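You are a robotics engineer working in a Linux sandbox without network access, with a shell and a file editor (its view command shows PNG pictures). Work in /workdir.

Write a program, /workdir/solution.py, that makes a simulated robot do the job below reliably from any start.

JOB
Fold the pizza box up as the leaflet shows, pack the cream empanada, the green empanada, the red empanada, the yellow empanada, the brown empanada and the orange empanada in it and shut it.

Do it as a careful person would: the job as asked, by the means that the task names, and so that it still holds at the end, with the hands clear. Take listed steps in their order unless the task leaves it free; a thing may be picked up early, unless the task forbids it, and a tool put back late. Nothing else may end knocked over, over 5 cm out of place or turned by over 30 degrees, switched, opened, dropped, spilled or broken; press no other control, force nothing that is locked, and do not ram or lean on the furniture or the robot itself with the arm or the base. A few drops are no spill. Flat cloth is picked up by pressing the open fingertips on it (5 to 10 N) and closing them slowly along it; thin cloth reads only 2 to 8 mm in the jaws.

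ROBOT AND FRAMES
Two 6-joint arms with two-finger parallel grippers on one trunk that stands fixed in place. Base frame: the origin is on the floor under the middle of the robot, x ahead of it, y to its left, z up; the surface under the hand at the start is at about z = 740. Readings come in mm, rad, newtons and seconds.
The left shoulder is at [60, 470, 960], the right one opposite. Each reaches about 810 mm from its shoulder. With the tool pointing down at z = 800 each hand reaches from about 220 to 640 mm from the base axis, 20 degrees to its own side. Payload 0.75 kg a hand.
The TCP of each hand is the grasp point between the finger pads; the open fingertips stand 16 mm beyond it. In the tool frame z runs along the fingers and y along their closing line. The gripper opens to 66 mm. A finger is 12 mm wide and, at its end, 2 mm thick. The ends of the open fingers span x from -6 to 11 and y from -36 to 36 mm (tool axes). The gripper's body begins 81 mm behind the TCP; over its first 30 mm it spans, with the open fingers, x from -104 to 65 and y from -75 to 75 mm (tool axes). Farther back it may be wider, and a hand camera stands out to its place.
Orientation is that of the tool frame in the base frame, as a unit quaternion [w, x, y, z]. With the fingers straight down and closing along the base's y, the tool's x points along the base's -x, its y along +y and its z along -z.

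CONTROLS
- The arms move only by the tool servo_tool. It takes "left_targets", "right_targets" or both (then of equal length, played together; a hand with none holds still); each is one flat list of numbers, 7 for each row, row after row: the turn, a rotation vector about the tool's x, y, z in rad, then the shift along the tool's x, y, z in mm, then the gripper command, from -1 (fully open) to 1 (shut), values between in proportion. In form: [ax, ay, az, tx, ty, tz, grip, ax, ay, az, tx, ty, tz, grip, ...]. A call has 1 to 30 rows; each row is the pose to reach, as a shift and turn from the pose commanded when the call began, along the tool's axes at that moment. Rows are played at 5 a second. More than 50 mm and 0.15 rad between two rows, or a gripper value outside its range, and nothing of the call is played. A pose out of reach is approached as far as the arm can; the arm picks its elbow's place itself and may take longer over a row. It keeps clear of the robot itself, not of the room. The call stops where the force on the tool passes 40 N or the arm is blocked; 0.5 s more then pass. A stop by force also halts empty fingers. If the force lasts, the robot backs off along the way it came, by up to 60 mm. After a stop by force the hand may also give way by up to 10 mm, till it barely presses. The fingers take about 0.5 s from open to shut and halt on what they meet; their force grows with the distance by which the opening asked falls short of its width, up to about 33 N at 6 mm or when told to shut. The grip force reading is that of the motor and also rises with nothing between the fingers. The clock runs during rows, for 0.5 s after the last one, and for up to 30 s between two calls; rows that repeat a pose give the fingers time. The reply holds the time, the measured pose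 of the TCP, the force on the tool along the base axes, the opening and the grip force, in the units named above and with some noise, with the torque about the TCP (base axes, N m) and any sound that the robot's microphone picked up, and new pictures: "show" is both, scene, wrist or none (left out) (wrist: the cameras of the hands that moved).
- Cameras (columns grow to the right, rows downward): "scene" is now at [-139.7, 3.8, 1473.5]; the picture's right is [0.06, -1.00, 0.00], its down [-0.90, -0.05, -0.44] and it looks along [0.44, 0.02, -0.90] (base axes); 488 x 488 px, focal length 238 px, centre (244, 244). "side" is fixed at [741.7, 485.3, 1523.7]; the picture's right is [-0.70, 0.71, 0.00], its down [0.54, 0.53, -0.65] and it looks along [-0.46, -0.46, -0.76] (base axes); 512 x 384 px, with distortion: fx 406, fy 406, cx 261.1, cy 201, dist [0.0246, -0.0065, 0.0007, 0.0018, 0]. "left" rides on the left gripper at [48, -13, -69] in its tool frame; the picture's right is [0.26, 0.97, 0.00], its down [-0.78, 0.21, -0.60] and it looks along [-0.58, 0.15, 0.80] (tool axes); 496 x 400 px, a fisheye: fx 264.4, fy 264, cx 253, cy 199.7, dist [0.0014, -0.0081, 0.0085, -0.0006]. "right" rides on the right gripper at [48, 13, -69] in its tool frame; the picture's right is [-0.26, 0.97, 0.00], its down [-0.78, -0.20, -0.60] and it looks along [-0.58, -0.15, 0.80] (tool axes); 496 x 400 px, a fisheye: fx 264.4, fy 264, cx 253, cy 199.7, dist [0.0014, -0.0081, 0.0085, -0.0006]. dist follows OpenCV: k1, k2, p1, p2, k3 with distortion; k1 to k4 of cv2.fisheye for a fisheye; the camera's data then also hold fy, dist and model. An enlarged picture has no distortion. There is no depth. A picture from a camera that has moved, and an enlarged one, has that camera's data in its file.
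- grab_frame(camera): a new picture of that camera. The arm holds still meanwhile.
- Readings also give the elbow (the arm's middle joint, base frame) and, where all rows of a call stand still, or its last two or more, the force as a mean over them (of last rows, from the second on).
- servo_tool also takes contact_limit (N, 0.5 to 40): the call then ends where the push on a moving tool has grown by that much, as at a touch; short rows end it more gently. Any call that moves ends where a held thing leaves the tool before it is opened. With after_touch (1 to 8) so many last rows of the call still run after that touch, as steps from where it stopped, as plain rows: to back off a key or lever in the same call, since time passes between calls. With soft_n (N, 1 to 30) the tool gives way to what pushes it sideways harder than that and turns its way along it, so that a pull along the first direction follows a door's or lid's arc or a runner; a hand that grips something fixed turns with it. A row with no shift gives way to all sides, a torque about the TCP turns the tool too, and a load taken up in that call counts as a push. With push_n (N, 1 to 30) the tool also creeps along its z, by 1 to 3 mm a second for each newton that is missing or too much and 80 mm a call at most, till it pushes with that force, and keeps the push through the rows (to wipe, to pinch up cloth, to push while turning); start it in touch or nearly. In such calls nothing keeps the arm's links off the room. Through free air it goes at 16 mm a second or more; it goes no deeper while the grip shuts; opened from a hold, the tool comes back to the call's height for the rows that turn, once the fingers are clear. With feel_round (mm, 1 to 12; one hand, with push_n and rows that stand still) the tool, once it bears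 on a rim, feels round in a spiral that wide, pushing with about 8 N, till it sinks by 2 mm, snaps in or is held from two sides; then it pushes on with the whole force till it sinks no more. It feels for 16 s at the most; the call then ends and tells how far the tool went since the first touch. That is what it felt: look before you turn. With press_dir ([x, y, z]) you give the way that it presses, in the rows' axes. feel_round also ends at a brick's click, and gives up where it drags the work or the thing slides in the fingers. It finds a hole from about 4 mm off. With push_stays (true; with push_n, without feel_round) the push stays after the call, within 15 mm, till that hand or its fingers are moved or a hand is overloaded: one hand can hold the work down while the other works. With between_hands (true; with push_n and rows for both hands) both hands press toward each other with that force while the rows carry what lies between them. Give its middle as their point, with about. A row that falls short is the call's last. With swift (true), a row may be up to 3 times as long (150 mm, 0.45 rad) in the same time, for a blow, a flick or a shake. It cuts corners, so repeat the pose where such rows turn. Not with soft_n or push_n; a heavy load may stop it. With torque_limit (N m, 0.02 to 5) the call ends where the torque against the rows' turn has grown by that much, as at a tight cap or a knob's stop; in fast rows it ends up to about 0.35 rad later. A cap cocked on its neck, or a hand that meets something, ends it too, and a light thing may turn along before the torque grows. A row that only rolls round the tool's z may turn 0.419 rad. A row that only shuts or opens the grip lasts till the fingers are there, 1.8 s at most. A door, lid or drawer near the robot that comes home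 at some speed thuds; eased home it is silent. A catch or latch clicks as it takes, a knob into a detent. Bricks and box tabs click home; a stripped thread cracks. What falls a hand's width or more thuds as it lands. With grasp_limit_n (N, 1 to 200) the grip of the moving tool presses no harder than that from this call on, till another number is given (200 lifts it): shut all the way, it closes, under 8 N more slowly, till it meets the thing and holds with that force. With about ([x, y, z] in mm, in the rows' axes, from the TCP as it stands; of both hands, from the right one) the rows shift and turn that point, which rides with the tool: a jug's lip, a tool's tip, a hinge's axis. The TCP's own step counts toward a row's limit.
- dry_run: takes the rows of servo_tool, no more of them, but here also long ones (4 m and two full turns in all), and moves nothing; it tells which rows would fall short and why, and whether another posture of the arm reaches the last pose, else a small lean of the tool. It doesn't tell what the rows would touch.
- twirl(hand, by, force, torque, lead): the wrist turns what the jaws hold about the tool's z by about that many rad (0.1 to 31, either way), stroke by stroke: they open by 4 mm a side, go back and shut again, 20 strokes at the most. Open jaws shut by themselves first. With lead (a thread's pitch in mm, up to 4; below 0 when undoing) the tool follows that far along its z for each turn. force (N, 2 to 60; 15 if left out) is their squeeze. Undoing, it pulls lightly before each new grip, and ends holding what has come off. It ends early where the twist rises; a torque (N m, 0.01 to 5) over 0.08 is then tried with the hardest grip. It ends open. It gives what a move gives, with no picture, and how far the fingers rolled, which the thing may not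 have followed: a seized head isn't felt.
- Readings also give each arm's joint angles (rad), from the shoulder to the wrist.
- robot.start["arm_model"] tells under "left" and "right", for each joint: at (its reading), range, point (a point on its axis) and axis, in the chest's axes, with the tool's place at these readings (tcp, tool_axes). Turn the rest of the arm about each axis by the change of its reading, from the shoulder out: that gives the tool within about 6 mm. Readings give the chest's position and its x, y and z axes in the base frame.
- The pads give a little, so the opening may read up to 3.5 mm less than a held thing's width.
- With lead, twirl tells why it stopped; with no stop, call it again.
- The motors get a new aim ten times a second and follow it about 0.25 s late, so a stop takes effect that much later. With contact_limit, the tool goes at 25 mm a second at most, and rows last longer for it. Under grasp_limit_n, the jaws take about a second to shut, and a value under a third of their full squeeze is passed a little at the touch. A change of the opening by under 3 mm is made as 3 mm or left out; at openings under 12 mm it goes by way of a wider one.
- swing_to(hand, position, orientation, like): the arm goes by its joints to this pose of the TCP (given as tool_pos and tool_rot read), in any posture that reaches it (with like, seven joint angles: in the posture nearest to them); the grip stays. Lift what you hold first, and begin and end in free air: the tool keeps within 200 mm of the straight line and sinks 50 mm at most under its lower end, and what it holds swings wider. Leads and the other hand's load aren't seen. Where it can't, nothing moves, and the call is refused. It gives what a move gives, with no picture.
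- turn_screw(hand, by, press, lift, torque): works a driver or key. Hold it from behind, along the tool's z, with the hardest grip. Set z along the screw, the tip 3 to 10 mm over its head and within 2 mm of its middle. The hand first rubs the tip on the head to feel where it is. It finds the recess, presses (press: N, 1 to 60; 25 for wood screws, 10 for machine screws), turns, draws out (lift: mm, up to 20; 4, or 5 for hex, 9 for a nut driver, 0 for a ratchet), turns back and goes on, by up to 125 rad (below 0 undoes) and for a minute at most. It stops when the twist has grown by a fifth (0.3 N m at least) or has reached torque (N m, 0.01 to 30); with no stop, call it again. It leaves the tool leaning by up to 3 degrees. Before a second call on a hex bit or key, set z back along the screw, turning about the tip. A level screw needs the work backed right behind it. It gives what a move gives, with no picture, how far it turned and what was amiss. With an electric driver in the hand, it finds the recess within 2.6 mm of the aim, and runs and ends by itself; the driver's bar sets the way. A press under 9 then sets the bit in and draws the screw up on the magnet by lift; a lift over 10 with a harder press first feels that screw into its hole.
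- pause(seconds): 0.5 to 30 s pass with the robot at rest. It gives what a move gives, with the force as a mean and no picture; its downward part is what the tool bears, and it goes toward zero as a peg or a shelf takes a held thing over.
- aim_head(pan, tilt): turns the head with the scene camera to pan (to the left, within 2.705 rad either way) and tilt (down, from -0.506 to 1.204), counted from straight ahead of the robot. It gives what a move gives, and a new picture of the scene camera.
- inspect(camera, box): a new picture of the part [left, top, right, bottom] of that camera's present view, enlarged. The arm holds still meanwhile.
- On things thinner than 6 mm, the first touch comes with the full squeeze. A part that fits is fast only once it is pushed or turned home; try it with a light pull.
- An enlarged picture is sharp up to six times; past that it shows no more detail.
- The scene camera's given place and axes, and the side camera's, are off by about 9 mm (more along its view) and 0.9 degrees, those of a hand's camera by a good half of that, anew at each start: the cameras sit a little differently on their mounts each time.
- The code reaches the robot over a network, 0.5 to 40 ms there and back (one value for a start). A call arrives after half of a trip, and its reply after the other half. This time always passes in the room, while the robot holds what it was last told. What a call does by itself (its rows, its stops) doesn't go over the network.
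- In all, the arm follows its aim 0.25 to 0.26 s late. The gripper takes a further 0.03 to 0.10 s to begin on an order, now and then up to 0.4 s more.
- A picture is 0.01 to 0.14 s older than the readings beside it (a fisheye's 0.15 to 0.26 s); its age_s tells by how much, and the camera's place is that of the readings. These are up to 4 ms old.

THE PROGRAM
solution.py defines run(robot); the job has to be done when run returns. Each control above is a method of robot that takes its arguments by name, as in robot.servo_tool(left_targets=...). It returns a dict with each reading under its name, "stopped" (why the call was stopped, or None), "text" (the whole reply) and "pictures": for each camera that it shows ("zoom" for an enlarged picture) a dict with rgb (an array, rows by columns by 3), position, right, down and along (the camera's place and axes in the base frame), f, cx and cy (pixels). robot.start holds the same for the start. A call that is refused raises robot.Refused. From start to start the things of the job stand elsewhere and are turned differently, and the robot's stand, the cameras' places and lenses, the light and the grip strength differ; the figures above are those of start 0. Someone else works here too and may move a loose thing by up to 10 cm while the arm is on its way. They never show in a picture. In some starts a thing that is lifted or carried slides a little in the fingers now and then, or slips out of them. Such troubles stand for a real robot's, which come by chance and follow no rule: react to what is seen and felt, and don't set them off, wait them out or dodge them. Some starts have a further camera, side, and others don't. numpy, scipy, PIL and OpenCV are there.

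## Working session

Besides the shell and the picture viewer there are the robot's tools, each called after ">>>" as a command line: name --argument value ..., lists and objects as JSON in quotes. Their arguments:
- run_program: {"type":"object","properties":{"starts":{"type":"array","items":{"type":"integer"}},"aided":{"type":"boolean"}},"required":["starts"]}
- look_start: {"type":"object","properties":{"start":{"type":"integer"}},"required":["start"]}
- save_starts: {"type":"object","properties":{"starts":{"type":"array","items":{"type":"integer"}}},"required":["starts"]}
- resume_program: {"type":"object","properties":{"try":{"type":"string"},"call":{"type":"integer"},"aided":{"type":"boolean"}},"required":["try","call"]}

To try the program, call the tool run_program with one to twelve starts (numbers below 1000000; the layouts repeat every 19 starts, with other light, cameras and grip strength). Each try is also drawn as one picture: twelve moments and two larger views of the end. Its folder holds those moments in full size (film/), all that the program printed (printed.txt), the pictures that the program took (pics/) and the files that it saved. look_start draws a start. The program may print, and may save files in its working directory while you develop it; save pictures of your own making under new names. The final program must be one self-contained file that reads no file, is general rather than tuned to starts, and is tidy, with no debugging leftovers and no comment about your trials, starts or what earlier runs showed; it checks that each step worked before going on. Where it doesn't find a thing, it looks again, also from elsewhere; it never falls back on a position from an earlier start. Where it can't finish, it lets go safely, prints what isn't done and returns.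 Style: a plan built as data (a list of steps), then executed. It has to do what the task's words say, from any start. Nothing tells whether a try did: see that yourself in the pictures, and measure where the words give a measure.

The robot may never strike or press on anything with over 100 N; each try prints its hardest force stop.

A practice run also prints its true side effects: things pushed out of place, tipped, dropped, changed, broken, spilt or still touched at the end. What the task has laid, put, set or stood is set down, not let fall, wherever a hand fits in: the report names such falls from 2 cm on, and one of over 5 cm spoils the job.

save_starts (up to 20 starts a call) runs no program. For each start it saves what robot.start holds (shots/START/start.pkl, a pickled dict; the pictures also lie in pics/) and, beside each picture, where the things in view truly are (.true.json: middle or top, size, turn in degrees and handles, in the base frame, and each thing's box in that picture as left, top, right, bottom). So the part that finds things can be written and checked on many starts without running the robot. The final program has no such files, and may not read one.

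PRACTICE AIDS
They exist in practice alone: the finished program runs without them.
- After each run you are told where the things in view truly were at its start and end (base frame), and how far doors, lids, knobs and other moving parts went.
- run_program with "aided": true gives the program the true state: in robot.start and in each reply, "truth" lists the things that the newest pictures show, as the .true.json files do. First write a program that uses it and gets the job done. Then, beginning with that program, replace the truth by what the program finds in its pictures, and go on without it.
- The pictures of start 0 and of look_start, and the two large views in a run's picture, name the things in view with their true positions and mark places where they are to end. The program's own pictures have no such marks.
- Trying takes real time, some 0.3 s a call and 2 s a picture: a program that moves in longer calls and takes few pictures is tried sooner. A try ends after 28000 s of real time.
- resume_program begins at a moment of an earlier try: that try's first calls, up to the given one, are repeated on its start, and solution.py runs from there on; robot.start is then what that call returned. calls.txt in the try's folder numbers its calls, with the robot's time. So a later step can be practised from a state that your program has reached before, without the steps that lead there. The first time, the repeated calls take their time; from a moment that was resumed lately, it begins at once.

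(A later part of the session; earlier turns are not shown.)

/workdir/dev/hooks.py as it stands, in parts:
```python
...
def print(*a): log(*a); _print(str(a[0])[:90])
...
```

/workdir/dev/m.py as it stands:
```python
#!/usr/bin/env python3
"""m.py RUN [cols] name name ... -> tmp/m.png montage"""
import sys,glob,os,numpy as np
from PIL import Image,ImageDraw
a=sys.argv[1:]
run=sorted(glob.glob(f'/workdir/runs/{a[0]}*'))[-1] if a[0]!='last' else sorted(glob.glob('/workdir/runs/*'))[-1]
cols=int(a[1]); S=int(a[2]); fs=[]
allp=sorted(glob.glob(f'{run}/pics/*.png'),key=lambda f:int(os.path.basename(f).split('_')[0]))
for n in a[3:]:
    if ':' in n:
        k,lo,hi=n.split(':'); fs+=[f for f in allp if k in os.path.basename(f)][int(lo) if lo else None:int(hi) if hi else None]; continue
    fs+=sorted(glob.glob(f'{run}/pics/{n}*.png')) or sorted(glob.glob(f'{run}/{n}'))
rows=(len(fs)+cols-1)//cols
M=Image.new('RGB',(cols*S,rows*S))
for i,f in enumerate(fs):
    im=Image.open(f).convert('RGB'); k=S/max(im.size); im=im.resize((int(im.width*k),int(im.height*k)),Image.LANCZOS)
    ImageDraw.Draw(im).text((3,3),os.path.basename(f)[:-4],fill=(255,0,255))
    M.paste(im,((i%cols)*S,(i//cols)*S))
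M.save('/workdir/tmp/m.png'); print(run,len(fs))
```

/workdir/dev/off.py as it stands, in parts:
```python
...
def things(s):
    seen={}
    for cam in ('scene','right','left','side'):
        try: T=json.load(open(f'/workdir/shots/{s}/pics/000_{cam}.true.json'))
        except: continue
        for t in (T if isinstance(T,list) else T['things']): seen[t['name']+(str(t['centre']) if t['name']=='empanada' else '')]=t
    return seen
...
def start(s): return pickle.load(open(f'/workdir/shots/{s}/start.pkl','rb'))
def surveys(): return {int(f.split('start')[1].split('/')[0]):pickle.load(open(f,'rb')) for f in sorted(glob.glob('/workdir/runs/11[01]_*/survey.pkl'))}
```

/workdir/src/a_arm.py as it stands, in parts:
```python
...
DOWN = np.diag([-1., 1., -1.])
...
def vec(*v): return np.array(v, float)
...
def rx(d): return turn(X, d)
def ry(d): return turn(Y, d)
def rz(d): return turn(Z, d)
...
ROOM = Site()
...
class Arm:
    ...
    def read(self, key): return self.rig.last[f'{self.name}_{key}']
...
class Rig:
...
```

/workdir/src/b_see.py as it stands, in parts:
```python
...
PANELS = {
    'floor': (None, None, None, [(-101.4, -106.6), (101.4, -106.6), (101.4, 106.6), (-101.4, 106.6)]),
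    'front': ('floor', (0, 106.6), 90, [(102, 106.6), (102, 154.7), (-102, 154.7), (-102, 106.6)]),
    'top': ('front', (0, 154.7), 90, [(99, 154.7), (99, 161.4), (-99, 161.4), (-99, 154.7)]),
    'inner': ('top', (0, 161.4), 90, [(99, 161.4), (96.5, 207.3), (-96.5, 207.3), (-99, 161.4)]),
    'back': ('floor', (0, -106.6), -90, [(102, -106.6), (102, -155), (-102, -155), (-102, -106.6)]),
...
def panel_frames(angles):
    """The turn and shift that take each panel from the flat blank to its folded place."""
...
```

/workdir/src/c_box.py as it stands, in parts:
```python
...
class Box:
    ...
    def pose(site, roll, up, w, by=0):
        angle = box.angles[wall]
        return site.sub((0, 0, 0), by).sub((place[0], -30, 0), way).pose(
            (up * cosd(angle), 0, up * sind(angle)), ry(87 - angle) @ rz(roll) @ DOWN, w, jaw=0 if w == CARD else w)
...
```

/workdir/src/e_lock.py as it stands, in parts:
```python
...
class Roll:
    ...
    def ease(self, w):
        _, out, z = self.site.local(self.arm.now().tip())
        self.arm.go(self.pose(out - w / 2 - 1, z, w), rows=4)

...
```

```bash
cd /workdir; cut -c1-200 runs/112_start19/log.txt | head -40; echo; cut -c1-250 runs/112_start23/log.txt | grep -v "look right 0.[5-9]"
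```

```text
None /workdir/runs/112_start19 19
None k 0
2 STEP find the blank  sim 1 real 2 [362 -110 -8 t0]
7    track 0.67  [ 363. -116.] -9 err [ 0.7 -5.6] -0.6
10    track 0.59  [ 362. -116.] -9 err [-0.1 -5.7] -0.6
12    look right 0.59  [ 0.6 -2.3 -0.6] [-3.1  0.3 -0.6]
15 STEP pack the cream empanada  sim 18 real 26 [362 -110 -8 t0]
18 find cream 24 0.80 [319. 316. 750.] 190 true-[-3.  7.  4.] yaw 190 tilt 0
19    track 0.66  [ 362. -118.] -9 err [ 0.4 -7.7] -0.6
24 near cream left 0.60 [313. 318. 750.] 190 true-[3. 5. 4.] yaw 190 tilt 0 lean 10 [-51.  40.   0.]
30    grasp [312.3 317.6 751. ] w34.9 g3.0
34    look left 0.55  [-3.   8.9  5.2] [-2.1  2.9  0.4]
36    set [-50.3  43.1   3.6] w35.1 g3.0 [-3.   7.   6.3]
41 find cream 24 0.54 [316.  -62.5 750. ] 260 true-[1.  8.5 3. ] yaw 264 tilt 0
42    track 0.67  [ 362. -118.] -9 err [ 0.3 -7.8] -0.6
47 near cream right 0.41 [320.  -64.5 750. ] 260 true-[-3.  10.5  3. ] yaw 264 tilt 0 lean 0 [ 51. -44.   0.]
54    grasp [319.5 -67.6 745.3] w34.9 g3.8
58    look right 0.48  [ 1.7 -0.1  1. ] [-3.5  0.6 -0.5]
60    set [ 49.8 -46.    2. ] w34.9 g2.9 [-1.9 -2.   0.1]
65 find cream 24 0.51 [ 404.2 -168.9  750. ] 260 true-[0.8 8.9 3. ] yaw 265 tilt 0
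66    track 0.66  [ 362. -118.] -9 err [ 0.1 -8.2] -0.6
66 STEP pack the green empanada  sim 82 real 112 [362 -110 -8 t0]
67 find green 24 0.77 [415. 324. 750.] 180 true-[-1. 10.  4.] yaw 180 tilt 0
68    track 0.66  [ 362. -118.] -9 err [ 0.1 -8.1] -0.7
73 near green left 0.51 [421. 322. 750.] 180 true-[-7. 12.  4.] yaw 180 tilt 0 lean 10 [-51.  40.   0.]
80    grasp [417.7 322.6 743.8] w35.1 g2.6
84    look left 0.52  [-2.1  9.1  6. ] [-2.2  2.8  1.2]
86    set [-50.9  40.5   3.8] w35.1 g3.2 [-1.6  2.2  0.6]
91 find green 24 0.69 [315.7 -70.9 750. ] 260 true-[-0.7  7.9  3. ] yaw 263 tilt 0
92    track 0.66  [ 362. -118.] -9 err [ 0.1 -8.1] -0.6
97 near green right 0.63 [317.7 -70.9 750. ] 265 true-[-2.7  7.9  3. ] yaw 263 tilt 0 lean 0 [-51. -44.   0.]
103    grasp [317.7 -72.5 742.9] w34.2 g3.8
107    look right 0.49  [ 3.5 -1.3  2.2] [-3.6  0.4 -0.4]
109    set [-50.8 -48.9   2.9] w34.2 g3.8 [-1.7 -1.5  0.1]
114 find green 24 0.68 [ 305.1 -157.9  750. ] 260 true-[0.9 8.9 3. ] yaw 261 tilt 0
115    track 0.66  [ 362. -118.] -9 err [ 0.1 -8.1] -0.6
115 STEP pack the red empanada  sim 146 real 196 [362 -110 -8 t0]
116 find red 24 0.72 [327. 238. 750.] 185 true-[-3.  8.  4.] yaw 183 tilt 0
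117    track 0.66  [ 362. -118.] -9 err [ 0.1 -8.3] -0.6
122 near red left 0.42 [331. 234. 750.] 185 true-[-7. 12.  4.] yaw 183 tilt 0 lean 10 [-51.  40.   0.]

None /workdir/runs/112_start23 23
None k 0
2 STEP find the blank  sim 1 real 2 [359 -200 -1 t0]
7    track 0.70  [ 370. -213.] -2 err [ 11.1 -13.5] -0.5
10    track 0.62  [ 362. -211.] -2 err [  3.5 -10.8] -0.6
15 STEP fold the flap in  sim 18 real 26 [359 -200 -1 t0]
15 arranged [ 362.9 -205.7   -1.6] strain 0.0 crowd 0.0
18    track 0.69  [ 363. -206.] -2 err [ 4.3 -6. ] -0.6
42    track 0.68  [ 364. -194.] -1 err [ 4.9 -6.4] -1.2
44    measure flap 2/3
44 flap L-3.9 d19 l0.3 w0.0 g8 |3 w-3 g13 F9,20 |6 w-3 g12 F12,29 |9 w-8 g10 F10,27 |13 w-12 g22 F13,29 |18 w-14 g16 F12,25 => 2
61    track 0.67  [ 365. -176.] -1 err [ 5.3 -6.3] -1.3
63    measure flap 3/7
63 flap L-3.9 d19 l0.4 w0.0 g10 |3 w-2 g16 F8,20 |6 w-2 g15 F12,28 |9 w-7 g13 F10,28 |13 w-11 g22 F11,30 |18 w-14 g14 F10,26 |24 w-18 g13 F11,28 => 3
81    track 0.67  [ 364. -165.] -1 err [ 5.7 -6. ] -1.3
83    measure flap 5/9
83 flap L-3.4 d19 l0.3 w1.1 g13 |3 w-6 g2 F6,18 => 5
104    track 0.67  [ 365. -148.] -1 err [ 5.7 -5.9] -1.5
106    measure flap 4/8
106 flap L-3.8 d19 l0.0 w-0.9 g9 |3 w-4 g10 F9,20 |6 w-4 g9 F12,26 |9 w-9 g6 F10,28 |13 w-15 g16 F10,27 => 4
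128    track 0.67  [ 365. -132.] -2 err [ 6.3 -6.2] -1.6
130    measure flap 5/8
130 flap L-3.7 d19 l0.3 w-0.7 g8 |3 w-3 g12 F10,20 |6 w-3 g12 F11,27 |9 w-8 g10 F9,26 |13 w-13 g19 F10,26 |18 w-17 g6 F13,29 => 5
133    look right 0.49  [-1.   4.2  1.9] [-3.9 -0.5  3.6]
151    track 0.68  [ 366. -115.] -2 err [ 6.  -6.2] -1.6
153    measure flap 5/9
153 flap L-3.6 d19 l0.3 w0.4 g10 |3 w-6 g4 F10,21 |6 w-11 g6 F10,29 |9 w-13 g15 F10,23 |13 w-17 g19 F11,28 => 5
174    track 0.67  [ 367. -102.] -2 err [ 6.8 -5.9] -0.7
176    measure flap 5/9
176 flap L-3.7 d19 l0.4 w-0.4 g9 |3 w-4 g9 F8,19 |6 w-4 g8 F12,30 |9 w-9 g6 F9,23 |13 w-15 g16 F12,28 => 5
194    ! stopped in row 2 (right hand): the force on the tool passed its limit at 44 N (the readings are from after the stop); the commanded pose is now the me
197    track 0.68  [368. -92.] -2 err [ 6.9 -5.4] -0.9
199    measure flap 6/9
199 flap L-3.5 d19 l0.3 w0.1 g9 |3 w-3 g12 F9,22 |6 w-3 g12 F10,23 |9 w-8 g8 F10,30 |13 w-10 g0 F1,4 => 6
217    track 0.67  [367. -83.] -2 err [ 6.7 -5.2] -0.7
219    measure flap 7/10
219 flap L-3.5 d19 l0.6 w0.2 g10 |3 w-4 g0 F5,19 => 7
240    track 0.68  [366. -72.] -2 err [ 6.8 -5.7] -0.7
242    measure flap 8/10
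242 flap L-3.6 d19 l0.3 w0.2 g10 |3 w-6 g3 F8,22 |6 w-11 g6 F10,27 |9 w-11 g19 F12,29 |13 w-15 g8 F10,27 => 8
242 TROUBLE the flap does not stay up
242 STEP fold the flap in 1 sim 290 real 431 [359 -66 -1 t0] flap=10
245    track 0.66  [365. -72.] -2 err [ 6.3 -5.7] -0.6
249    track 0.62  [365. -72.] -2 err [ 6.3 -6.1] -0.7
259    track 0.65  [368. -86.] -1 err [ 6.5 -6. ] -1.2
259 arranged [368.5 -86.   -1.2] strain 0.0 crowd 0.0
262    track 0.67  [368. -86.] -1 err [ 6.2 -5.8] -1.2
285    ! stopped in row 3 (right hand): the held thing left the tool; the commanded pose is now the measured one
288    track 0.69  [368. -75.] -1 err [ 7.1 -6.2] -1.1
290    measure flap 30/31
290 flap L-3.7 d19 l0.3 w0.8 g13 |4 w-3 g9 F9,21 |10 w-3 g11 F10,27 |17 w-2 g12 F10,30 |24 w-2 g11 F9,31 |30 w-2 g6 F11,32 |36 w-2 g7 F8,31 |42 w-5 g0 F-1,4 => 30
301    track 0.68  [363. -57.] -1 err [ 7.1 -5.7] -0.6
303    measure flap 32/32
303 flap flatten to 108 d23 w34/31 g8 F12,26 => 32
313    track 0.68  [359. -38.] 0 err [ 7.1 -5.2] -0.9
315    measure flap 34/35
315 flap flatten to 108 d24 w34/31 g9 F12,26 => 34
326    track 0.69  [359. -37.] 0 err [ 6.8 -5.8] -0.8
328    measure flap 53/52
328 flap flatten to 108 d25 w32/32 g0 F10,23 => 53
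328 STEP fold the far wing in  sim 403 real 602 [352 -31 1 t0] flap=52
331    track 0.61  [358. -37.] 0 err [ 6.4 -6. ] -0.8
341    track 0.63  [351. -78.] 2 err [ 5.8 -5.4] -0.5
341 arranged [350.8 -78.4   2.5] strain 0.0 crowd 0.0
344    track 0.70  [351. -78.] 2 err [ 6.1 -5.3] -0.6
367    track 0.73  [340. -76.] 1 err [ 6.1 -5.5] -1.0
369    measure fw 3/0
369 far wing L-2.7 d19 l0.2 w-0.5 g9 |3 w-6 g6 F9,21 |6 w-6 g20 F14,27 |9 w-11 g16 F11,28 |13 w-23 g0 F8,29 => 3
383    track 0.73  [329. -74.] -0 err [ 5.4 -5.1] -1.1
385    measure fw 3/1
385 far wing L-2.7 d19 l0.2 w-0.5 g9 |3 w-6 g2 F7,23 => 3
406    track 0.74  [327. -71.] -2 err [ 9.9 -5.3] -1.7
408    measure fw 2/0
408 far wing L-2.8 d19 l0.5 w-1.4 g14 |3 w-5 g7 F3,25 |6 w-5 g6 F10,27 |9 w-10 g19 F11,30 |13 w-18 g0 F12,25 => 2
430    track 0.75  [317. -68.] -3 err [ 8.  -4.4] -0.9
432    measure fw 5/3
432 far wing L-2.6 d19 l0.5 w-1.3 g7 |3 w-5 g6 F7,25 |6 w-5 g5 F14,28 |9 w-10 g19 F9,27 |13 w-10 g18 F15,27 |18 w-18 g0 F8,27 => 5
441 ENOUGH time
```

```bash
cd /workdir; for f in e2 e3 e4 e5 e6 e7; do echo "## $f"; cut -c1-170 dev/$f.py; done | head -150
```

```text
## e2
def run(robot):
    d=Dev(robot); h='right'
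    b=d.truth['pizza box']; c=np.array(b['centre'][:2]+[743.]); B=rz(b['yaw']-180)
    W=lambda x,y,z: c+B@np.array([x,y,z],float)
    d.swing('left',[330,400,1050],DOWN)
    R0=B@rz(90)@DOWN
    TIP=np.array([0,0,16.])
    def pose(x,y,z,lean):
        R=B@ry(lean)@rz(90)@DOWN
        return W(x,y,z)-R@TIP,R
    d.swing(h,W(0,0,160),R0); d.show(h)
    d.go(h,*pose(-126,0,15,0))
    d.go(h,*pose(-126,0,15,-8),step=5,ang=.03); d.show(h)
    d.swing(h,W(0,0,160),R0); d.show(h)
    d.head(-0.45,0.9)
    d.go(h,*pose(128,0,60,0))
    for lean in (-8,-4,0,4,8):
        d.go(h,*pose(128,0,15,lean),step=5,ang=.03)
        d.go(h,*pose(128,0,-1+abs(lean)*.58,lean),step=3,show='wrist' if lean==4 else 'none'); d.show(h,f'lean {lean}')
        p,R=d.meas(h); print('    tips',B.T@(p+R@[0,-33,16]-c),B.T@(p+R@[0,33,16]-c),d.last['right_moment'])
        d.go(h,*pose(128,0,25,lean),step=8,ang=.03)
    d.save()
## e3
def run(robot):
    d=Dev(robot); h='right'
    b=d.truth['pizza box']; c=np.array(b['centre'][:2]+[743.]); B=rz(b['yaw']-180)
    W=lambda x,y,z: c+B@np.array([x,y,z],float)
    d.swing('left',[330,400,1050],DOWN)
    R0=B@rz(90)@DOWN
    def pose(x,y,z,lean,w):   # (x,y,z): the inner tip
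        R=B@ry(lean)@rz(90)@DOWN
        return W(x,y,z)-R@np.array([0,w/2,16.]),R,w
    def rep(tag):
        d.show(h,tag); p,R=d.meas(h); w=d.last['right_width']
        print('    tips',B.T@(p+R@[0,w/2,16]-c),B.T@(p+R@[0,-w/2,16]-c),d.last['right_moment']); d.angles()
    d.swing(h,W(0,0,160),R0)
    d.head(-0.45,0.9)
    d.go(h,*pose(91,0,60,2.8,66))
    d.go(h,*pose(91,0,15,2.8,66))
    d.go(h,*pose(91,0,-4,2.8,66),step=3,show='wrist'); rep('down')
    d.go(h,*pose(93,0,-4,2.8,56),wstep=3.4); rep('closed')
    d.rows(h,[pose(94,0,-4,-3,52),pose(95,0,-4,-10,49),pose(96,0,-4,-17,46),pose(97,0,-4,-24,43)],show='wrist'); rep('rolled')
    d.note(robot.pause(seconds=2)); d.note(robot.grab_frame(camera='right')); rep('wait')
    d.save()
    d.go(h,*pose(95,0,-1,-24,66),show='wrist'); rep('open')
    d.go(h,*pose(93,0,60,-24,66))
    d.go(h,*pose(93,0,60,0,66),ang=.06,show='wrist'); rep('up')
    d.note(robot.pause(seconds=5)); d.note(robot.grab_frame(camera='right')); d.angles()
## e4
def run(robot):
    d=Dev(robot); h='right'
    b=d.truth['pizza box']; c=np.array(b['centre'][:2]+[743.]); B=rz(b['yaw']-180)
    W=lambda x,y,z: c+B@np.array([x,y,z],float)
    RL=B@rx(-30)@DOWN
    d.swing(h,[400,-300,950],DOWN)
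    d.swing('left',W(0,70,100),RL)
    d.go('left',W(0,70,10)-RL@[0,0,16],w=0)
    d.go('left',W(0,70,-3)-RL@[0,0,16],step=4); d.show('left')
    def pose(x,y,z,lean,w=66):   # (x,y,z): the outer tip
        R=B@rx(lean)@DOWN
        return W(x,y,z)-R@np.array([0,-w/2,16.]),R,w
    def rep(tag):
        p,R=d.meas(h); w=d.last['right_width']
        print(d.n,tag,'tip',B.T@(p+R@[0,-w/2,16]-c),'F',d.last['right_wrist_force'],w,end=''); d.angles()
    def rel(v,n,press=None,**k):
        p,R=d.cmd[h]
        if press is not None: k['press_dir']=[float(a) for a in R.T@B@np.array(press,float)]
        d.rows(h,[(p+B@np.array(v,float)*(i+1)/n,R,66) for i in range(n)],**k)
    L=40
    d.head(-0.75,1.0)
    d.swing(h,*pose(20,-405,80,L)[:2])
    r=d.go(h,*pose(20,-405,7,L),show='wrist'); rep('above')
    rel([0,0,0],5,[0,0,-1],push_n=1); rep('down')
    for i in range(4):
        rel([0,8,0],4,[0,0,-1],push_n=1,show='wrist'); rep('slide')
    d.zoom('scene',d.sc,W(20,-400,0),42)
    for z in range(6):
        rel([0,0,6],3,[0,1,0],push_n=6,show='wrist'); rep('up')
    d.zoom('scene',d.sc,W(20,-400,0),60)
    d.save()
## e5
def run(robot):
    d=Dev(robot); h='right'
    b=d.truth['pizza box']; c=np.array(b['centre'][:2]+[743.]); B=rz(b['yaw']-180)
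    W=lambda x,y,z: c+B@np.array([x,y,z],float)
    RL=B@rx(-30)@DOWN
    d.swing(h,[400,-300,950],DOWN)
    d.swing('left',W(0,20,100),RL)
    d.go('left',W(0,20,10)-RL@[0,0,16],w=0)
    d.go('left',W(0,20,2)-RL@[0,0,16],step=4); d.show('left')
    d.go('left',W(-90,20,2)-RL@[0,0,16],step=10); d.show('left')
    d.go('left',W(-85,20,-4)-RL@[0,0,16],step=10); d.show('left')
    d.head(-0.35,1.0); d.angles()
    b=d.truth['pizza box']; c=np.array(b['centre'][:2]+[743.]); B=rz(b['yaw']-180)
    def pose(x,y,z,lean,w=66):   # (x,y,z): the outer tip
        R=B@ry(lean)@rz(90)@DOWN
        return W(x,y,z)-R@np.array([0,-w/2,16.]),R,w
    def rep(tag):
        p,R=d.meas(h); w=d.last['right_width']
        print(d.n,tag,'tip',B.T@(p+R@[0,-w/2,16]-c),'F',d.last['right_wrist_force'],w,end=''); d.angles()
    def rel(v,n,press=None,**k):
        p,R=d.cmd[h]
        if press is not None: k['press_dir']=[float(a) for a in R.T@B@np.array(press,float)]
        d.rows(h,[(p+B@np.array(v,float)*(i+1)/n,R,66) for i in range(n)],**k)
    L=35
    d.swing(h,*pose(160,-40,80,L)[:2])
    r=d.go(h,*pose(162,-40,7,L),show='wrist'); rep('above')
    rel([0,0,0],8,[0,0,-1],push_n=1); rep('down')
    for i in range(3):
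        rel([-8,0,0],4,[0,0,-1],push_n=1,show='wrist'); rep('slide')
    d.save()
    for z in range(8):
        rel([0,0,4.5],3,[-1,0,0],push_n=8,show='wrist'); rep('up')
    d.save()
## e6
def run(robot):
    d=Dev(robot); h='right'
    b=d.truth['pizza box']; c=np.array(b['centre'][:2]+[743.]); B=rz(b['yaw']-180)
    W=lambda x,y,z: c+B@np.array([x,y,z],float)
    d.swing('left',[330,400,1050],DOWN)
    R0=B@rz(90)@DOWN
    def pose(x,y,z,lean,w,g=None):   # (x,y,z): the inner tip
        R=B@ry(lean)@rz(90)@DOWN
        return W(x,y,z)-R@np.array([0,w/2,16.]),R,(w if g is None else g)
    def rep(tag):
        p,R=d.meas(h); L=d.last; w=L['right_width']
        print(d.n,tag,'tips',B.T@(p+R@[0,w/2,16]-c),B.T@(p+R@[0,-w/2,16]-c),'F',B.T@L['right_wrist_force'],'M',round((B.T@L['right_moment'])[1],2),'w',w,'gf',L['right_fin
    d.swing(h,W(0,0,160),R0)
    d.head(-0.45,0.9)
    d.go(h,*pose(99,0,60,1.5,60))
    d.go(h,*pose(99,0,15,1.5,60))
    d.go(h,*pose(99,0,-9,1.5,60),step=3,show='wrist'); rep('down')
    d.save()
    d.rows(h,[pose(97,0,-9,1.5,56,0),pose(97,0,-9,1.5,53,0),pose(97,0,-9,1.5,53,0),pose(97,0,-9,1.5,53,0)],grasp_limit_n=12,show='wrist'); rep('closed')
    for a in (-2,-5,-8,-12,-16,-20,-25,-30,-36,-42):
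        d.go(h,*pose(97,0,-9,a,53,0),ang=.04,show='wrist'); rep(f'roll {a}')
        if d.last['right_width']<35: break
    d.save()
## e7
def run(robot):
    d=Dev(robot); h='right'; d.load('/workdir/runs/015_start0/state_20.pkl')
    b=d.truth['pizza box']; c=np.array(b['centre'][:2]+[743.]); B=rz(b['yaw']-180)
    def rep(tag):
        p,R=d.meas(h); w=d.last['right_width']
        print(d.n,tag,'tip',B.T@(p+R@[0,-w/2,16]-c),'F',B.T@d.last['right_wrist_force'],w,end=''); d.angles()
    def rel(vs,press=None,**k):
        p,R=d.cmd[h]
        if press is not None: k['press_dir']=[float(a) for a in R.T@B@np.array(press,float)]
        d.rows(h,[(p+B@np.array(v,float),R,66) for v in vs],**k)
```

```bash
cd /workdir; ls runs/112_start23/pics | sort -n | sed -n 8,30p | tr '\n' ' '; python3 dev/m.py 112_start23 3 480 023_ 042_ 044_ 047_ 286_ 288_ 290_ 293_
```

```text
000_side.png 001_scene.json 001_scene.png 002_scene.json 002_scene.png 006_zoom.json 006_zoom.png 007_zoom.json 007_zoom.png 011_zoom.json 011_zoom.png 014_right.json 014_right.png 017_scene.json 017_scene.png 020_zoom.json 020_zoom.png 022_right.json 022_right.png 026_right.json 026_right.png 049_zoom.json 049_zoom.png /workdir/runs/112_start23 1
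```

```bash
cd /workdir; head -24 runs/112_start23/calls.txt | cut -c1-140; tail -2 runs/112_start23/calls.txt | cut -c1-140; cat runs/112_start23/pics/014_right.json | tr -d ' \n' | cut -c1-600
```

```text
1 1.2 s aim_head
2 1.2 s grab_frame
3 2.4 s servo_tool
4 5.0 s swing_to
5 5.7 s servo_tool
6 5.7 s inspect
7 8.4 s inspect
8 11.4 s swing_to
9 12.1 s servo_tool
10 12.2 s inspect
11 14.2 s pause
12 14.2 s grab_frame
13 17.2 s swing_to
14 17.9 s servo_tool
15 18.0 s grab_frame
16 19.2 s swing_to
17 19.9 s servo_tool
18 19.9 s inspect
19 22.0 s pause
20 22.0 s grab_frame
21 24.4 s servo_tool
22 25.5 s pause
23 25.5 s grab_frame
24 27.7 s servo_tool
440 537.7 s servo_tool
441 539.3 s servo_tool
{"position":[269.3,-286.2,996.8],"right":[0.284,0.9588,-0.0077],"down":[0.772,-0.2239,0.5948],"along":[0.5686,-0.1748,-0.8038],"f":264.4,"cx":253.0,"cy":199.7,"fy":264.0,"dist":[0.0014,-0.0081,0.0085,-0.0006],"model":"fisheye","age_s":0.209}
```

```bash
cd /workdir; cat > tmp/k.py <<'E'
exec(open('/workdir/dev/off.py').read())
class R_: start=start(0)
rig=Rig(R_); a=rig.right
print(a.limits.round(2).tolist()); print(np.array(a.points), a.tcp)
for x,y in ((320,-480),(400,-480),(470,-480),(540,-480),(470,-600),(470,-400)):
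    for az in (0,-30,-45,-60,-90,-135,180):
        out=[]
        for lean in (20,30,38,45):
            out.append(max(a.ease([ROOM.pose((x,y,780),rz(az)@ry(l)@rz(e)@DOWN,40) for l in (lean,0)])[0] for e in (90,-90)))
        print('%d:'%az,' '.join('%.2f'%o for o in out),end=' | ')
    print(x,y)
E
python3 tmp/k.py
```

```text
[[-3.05, 3.05], [-1.82, 1.22], [0.03, 3.11], [-3.05, 3.05], [-1.83, 2.2], [-3.05, 3.05]]
[[  59.9 -469.9  912.2]
 [  59.9 -469.9  960.2]
 [ 159.7 -260.1 1159.1]
 [ 245.5  -79.9 1147.6]
 [ 288.4   10.3 1141.8]
 [ 287.3    8.  1037.1]] [286.3   6.  942.1]
0: 0.56 0.56 0.56 0.56 | -30: 0.57 0.57 0.57 0.57 | -45: 0.57 0.57 0.57 0.57 | -60: 0.57 0.57 0.57 0.57 | -90: 0.57 0.57 0.57 0.57 | -135: 0.42 0.47 0.45 0.44 | 180: 0.07 0.26 0.20 0.14 | 320 -480
0: 0.69 0.59 0.49 0.40 | -30: 0.70 0.62 0.53 0.44 | -45: 0.70 0.65 0.56 0.48 | -60: 0.70 0.68 0.60 0.52 | -90: 0.70 0.70 0.70 0.65 | -135: 0.48 0.52 0.62 0.68 | 180: 0.17 0.13 0.39 0.41 | 400 -480
0: 0.53 0.40 0.28 0.17 | -30: 0.56 0.44 0.33 0.23 | -45: 0.59 0.48 0.39 0.30 | -60: 0.60 0.51 0.45 0.37 | -90: 0.68 0.63 0.57 0.52 | -135: 0.57 0.56 0.62 0.71 | 180: 0.29 0.03 0.24 0.47 | 470 -480
0: 0.30 0.10 -9.00 -9.00 | -30: 0.34 0.18 -0.01 -9.00 | -45: 0.38 0.25 0.12 -0.03 | -60: 0.43 0.33 0.23 0.14 | -90: 0.51 0.45 0.40 0.35 | -135: 0.55 0.55 0.55 0.55 | 180: 0.43 0.15 0.10 0.31 | 540 -480
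0: 0.48 0.35 0.23 0.11 | -30: 0.48 0.34 0.22 0.09 | -45: 0.50 0.37 0.26 0.15 | -60: 0.53 0.42 0.32 0.22 | -90: 0.59 0.51 0.44 0.38 | -135: 0.69 0.69 0.67 0.63 | 180: 0.39 0.23 0.30 0.47 | 470 -600
0: 0.52 0.39 0.27 0.15 | -30: 0.56 0.45 0.35 0.26 | -45: 0.58 0.50 0.42 0.34 | -60: 0.62 0.54 0.47 0.40 | -90: 0.70 0.66 0.62 0.57 | -135: 0.49 0.43 0.49 0.61 | 180: 0.33 0.13 0.26 0.37 | 470 -400
```

View /workdir/tmp/m0.png

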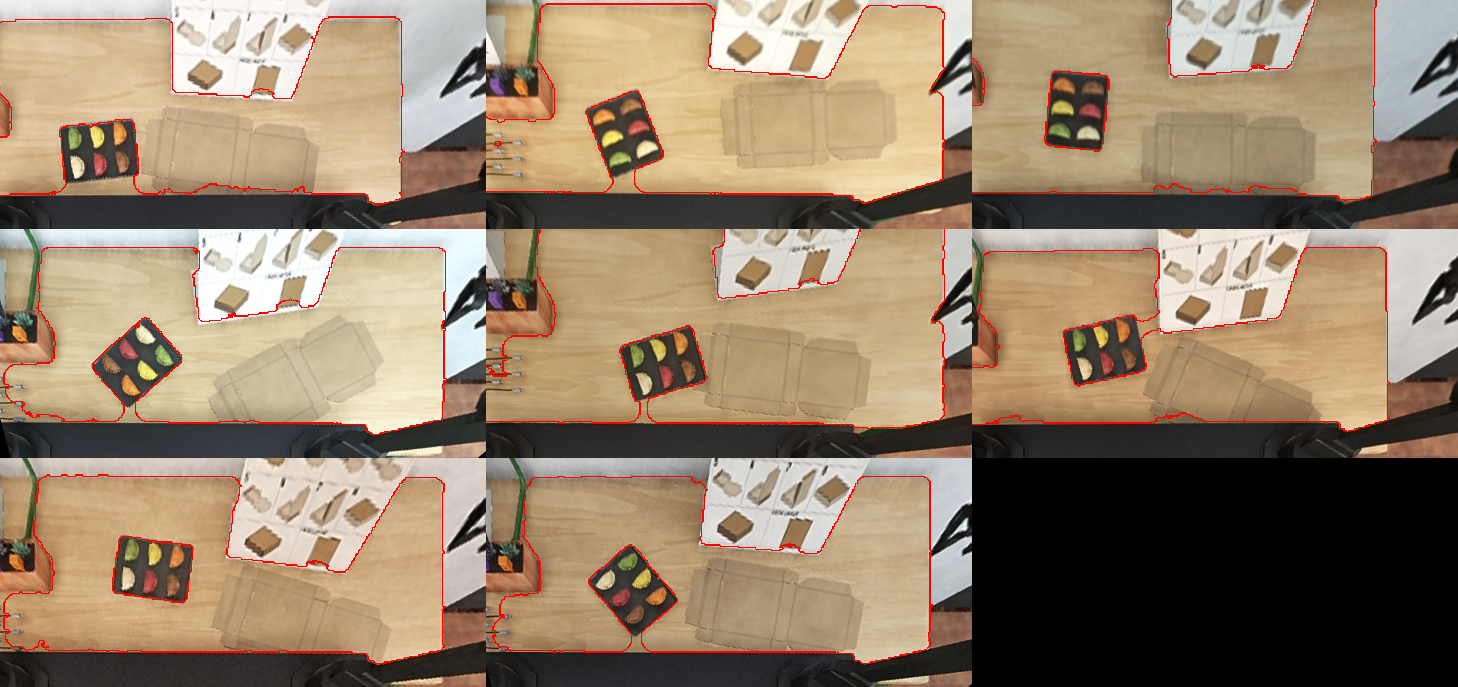

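View /workdir/tmp/m1.png

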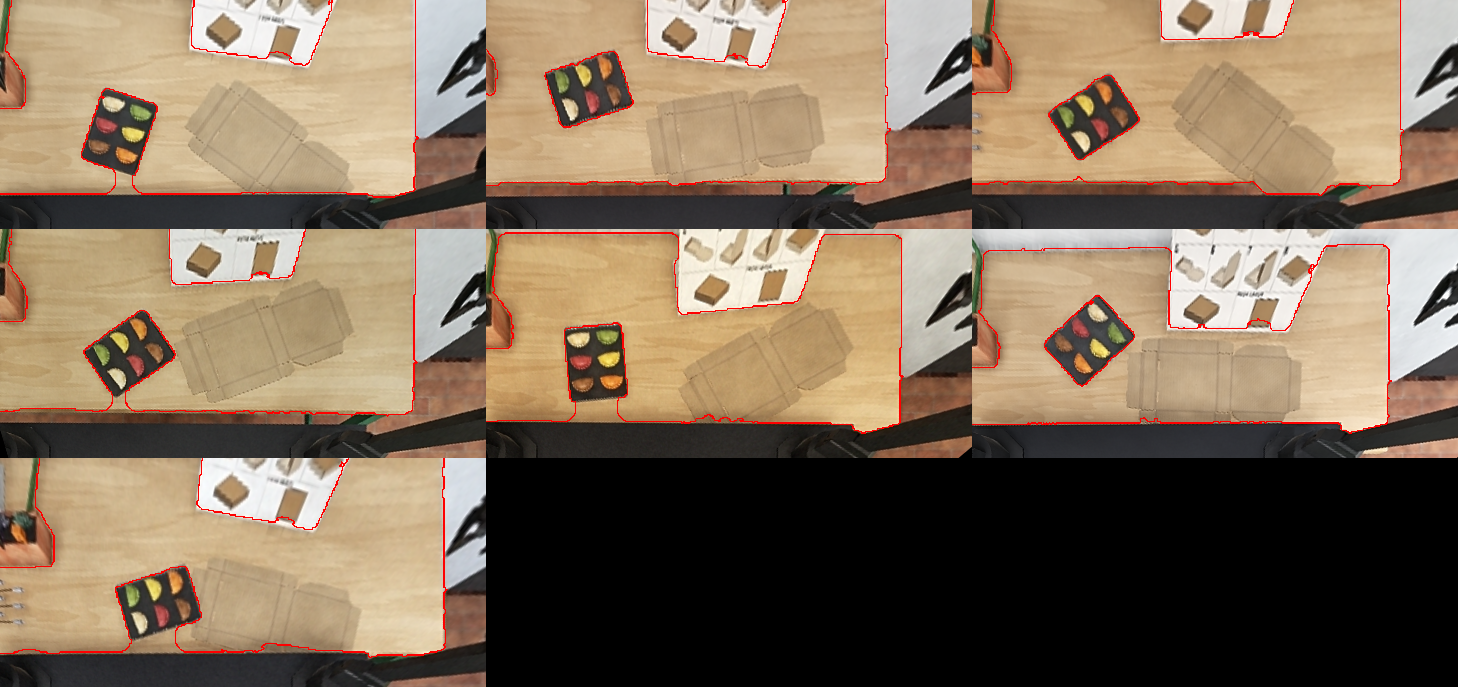

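```bash
cd /workdir; cat > tmp/k.py <<'E'
exec(open('/workdir/dev/off.py').read())
print(list(surveys()))
for s in range(19):
    T=things(s); b=T['pizza box']; sh=T.get('baking sheet'); l=T.get('pizza box leaflet')
    print(s, np.round(b['centre'][:2]), round(b['yaw']%360-180), 'sheet', sh and (np.round(sh['centre'][:2]), round(sh['yaw'])), 'leaf', l and (l['centre'], round(l['yaw']), l.get('tilt'), l.get('size')))
E
python3 tmp/k.py
```

```text
[19, 20, 21, 22, 23, 24, 25, 26, 27, 28, 29, 30, 32, 33, 37]
0 [ 362. -110.] -8 sheet (array([373., 252.]), -174) leaf None
1 [ 412. -269.] -36 sheet (array([438., 183.]), 72) leaf None
2 [ 468. -434.] 3 sheet (array([428., 116.]), -68) leaf None
3 [ 418. -178.] 9 sheet (array([588., 238.]), -162) leaf None
4 [ 359. -200.] -1 sheet (array([508., 236.]), -95) leaf None
5 [ 477. -319.] -38 sheet (array([488., 174.]), -147) leaf None
6 [ 322. -353.] 28 sheet (array([430., 124.]), 42) leaf ([690.0, -284.0, 873.0], -81, 0, [420.0, 193.0, 265.0])
7 [ 482. -236.] 20 sheet (array([461., 148.]), -145) leaf None
8 [ 410. -341.] -7 sheet (array([425., -19.]), -164) leaf None
9 [ 360. -299.] 29 sheet (array([428., 218.]), 96) leaf None
10 [ 332. -224.] -23 sheet None leaf None
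11 [ 366. -150.] -2 sheet (array([511., 191.]), 42) leaf None
12 [ 453. -266.] -14 sheet (array([519.,  96.]), -12) leaf None
13 [ 342. -364.] -17 sheet (array([507.,  66.]), 172) leaf None
14 [ 379. -256.] -13 sheet (array([394.,  46.]), -163) leaf None
15 [ 461. -187.] -7 sheet (array([503., 151.]), -111) leaf None
16 [ 378. -296.] -29 sheet None leaf None
17 [ 407. -245.] -5 sheet None leaf None
18 [ 383. -314.] -10 sheet (array([434.,  89.]), 130) leaf None
```

```bash
cd /workdir; cat > tmp/k.py <<'E'
exec(open('/workdir/dev/off.py').read())
def com(a):
    F=panel_frames(a); m=0; s=0
    for n,(R,t) in F.items():
        M=cv2.moments(np.array(PANELS[n][3],np.float32)); A=abs(M['m00']); s=s+A*(R@vec(M['m10']/M['m00'],M['m01']/M['m00'],-1.5)+t); m+=A
    return s/m
base={name: 90 for name in PANELS if name in ('top', 'inner') or 'front' in name or 'side' in name or 'ear' in name}
for w,f in ((0,0),(0,55),(94,0),(94,55)):
    print(w,f,[round(float((rx(b)@(com({**base,'back':b,'far wing':w,'near wing':w,'flap':f})-(0,-106.6,-3)))[1]),1) for b in (0,10,14,20,26,33)])
E
python3 tmp/k.py; grep -n "tip_tray\|TipTray\|def tip" -A12 old/src2/d_lock.py | sed -n 1,5p; ls runs | wc -l; du -sh runs
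```

```text
0 0 [11.8, 9.1, 7.4, 4.3, 0.4, -5.1]
0 55 [12.2, 9.5, 7.8, 4.6, 0.7, -4.7]
94 0 [11.8, 9.1, 7.4, 4.3, 0.4, -5.1]
94 55 [12.2, 9.5, 7.8, 4.6, 0.7, -4.7]
25:    def tip(self):
26-        return self.site.local(self.arm.now().tip(1))
27-
28-    def stand_wall(self, out, push):
29-        self.arm.go(self.pose(70, 90, OPEN), self.pose(70, 28, OPEN), free=True, grasp_limit_n=200)
132
1023M	runs
```

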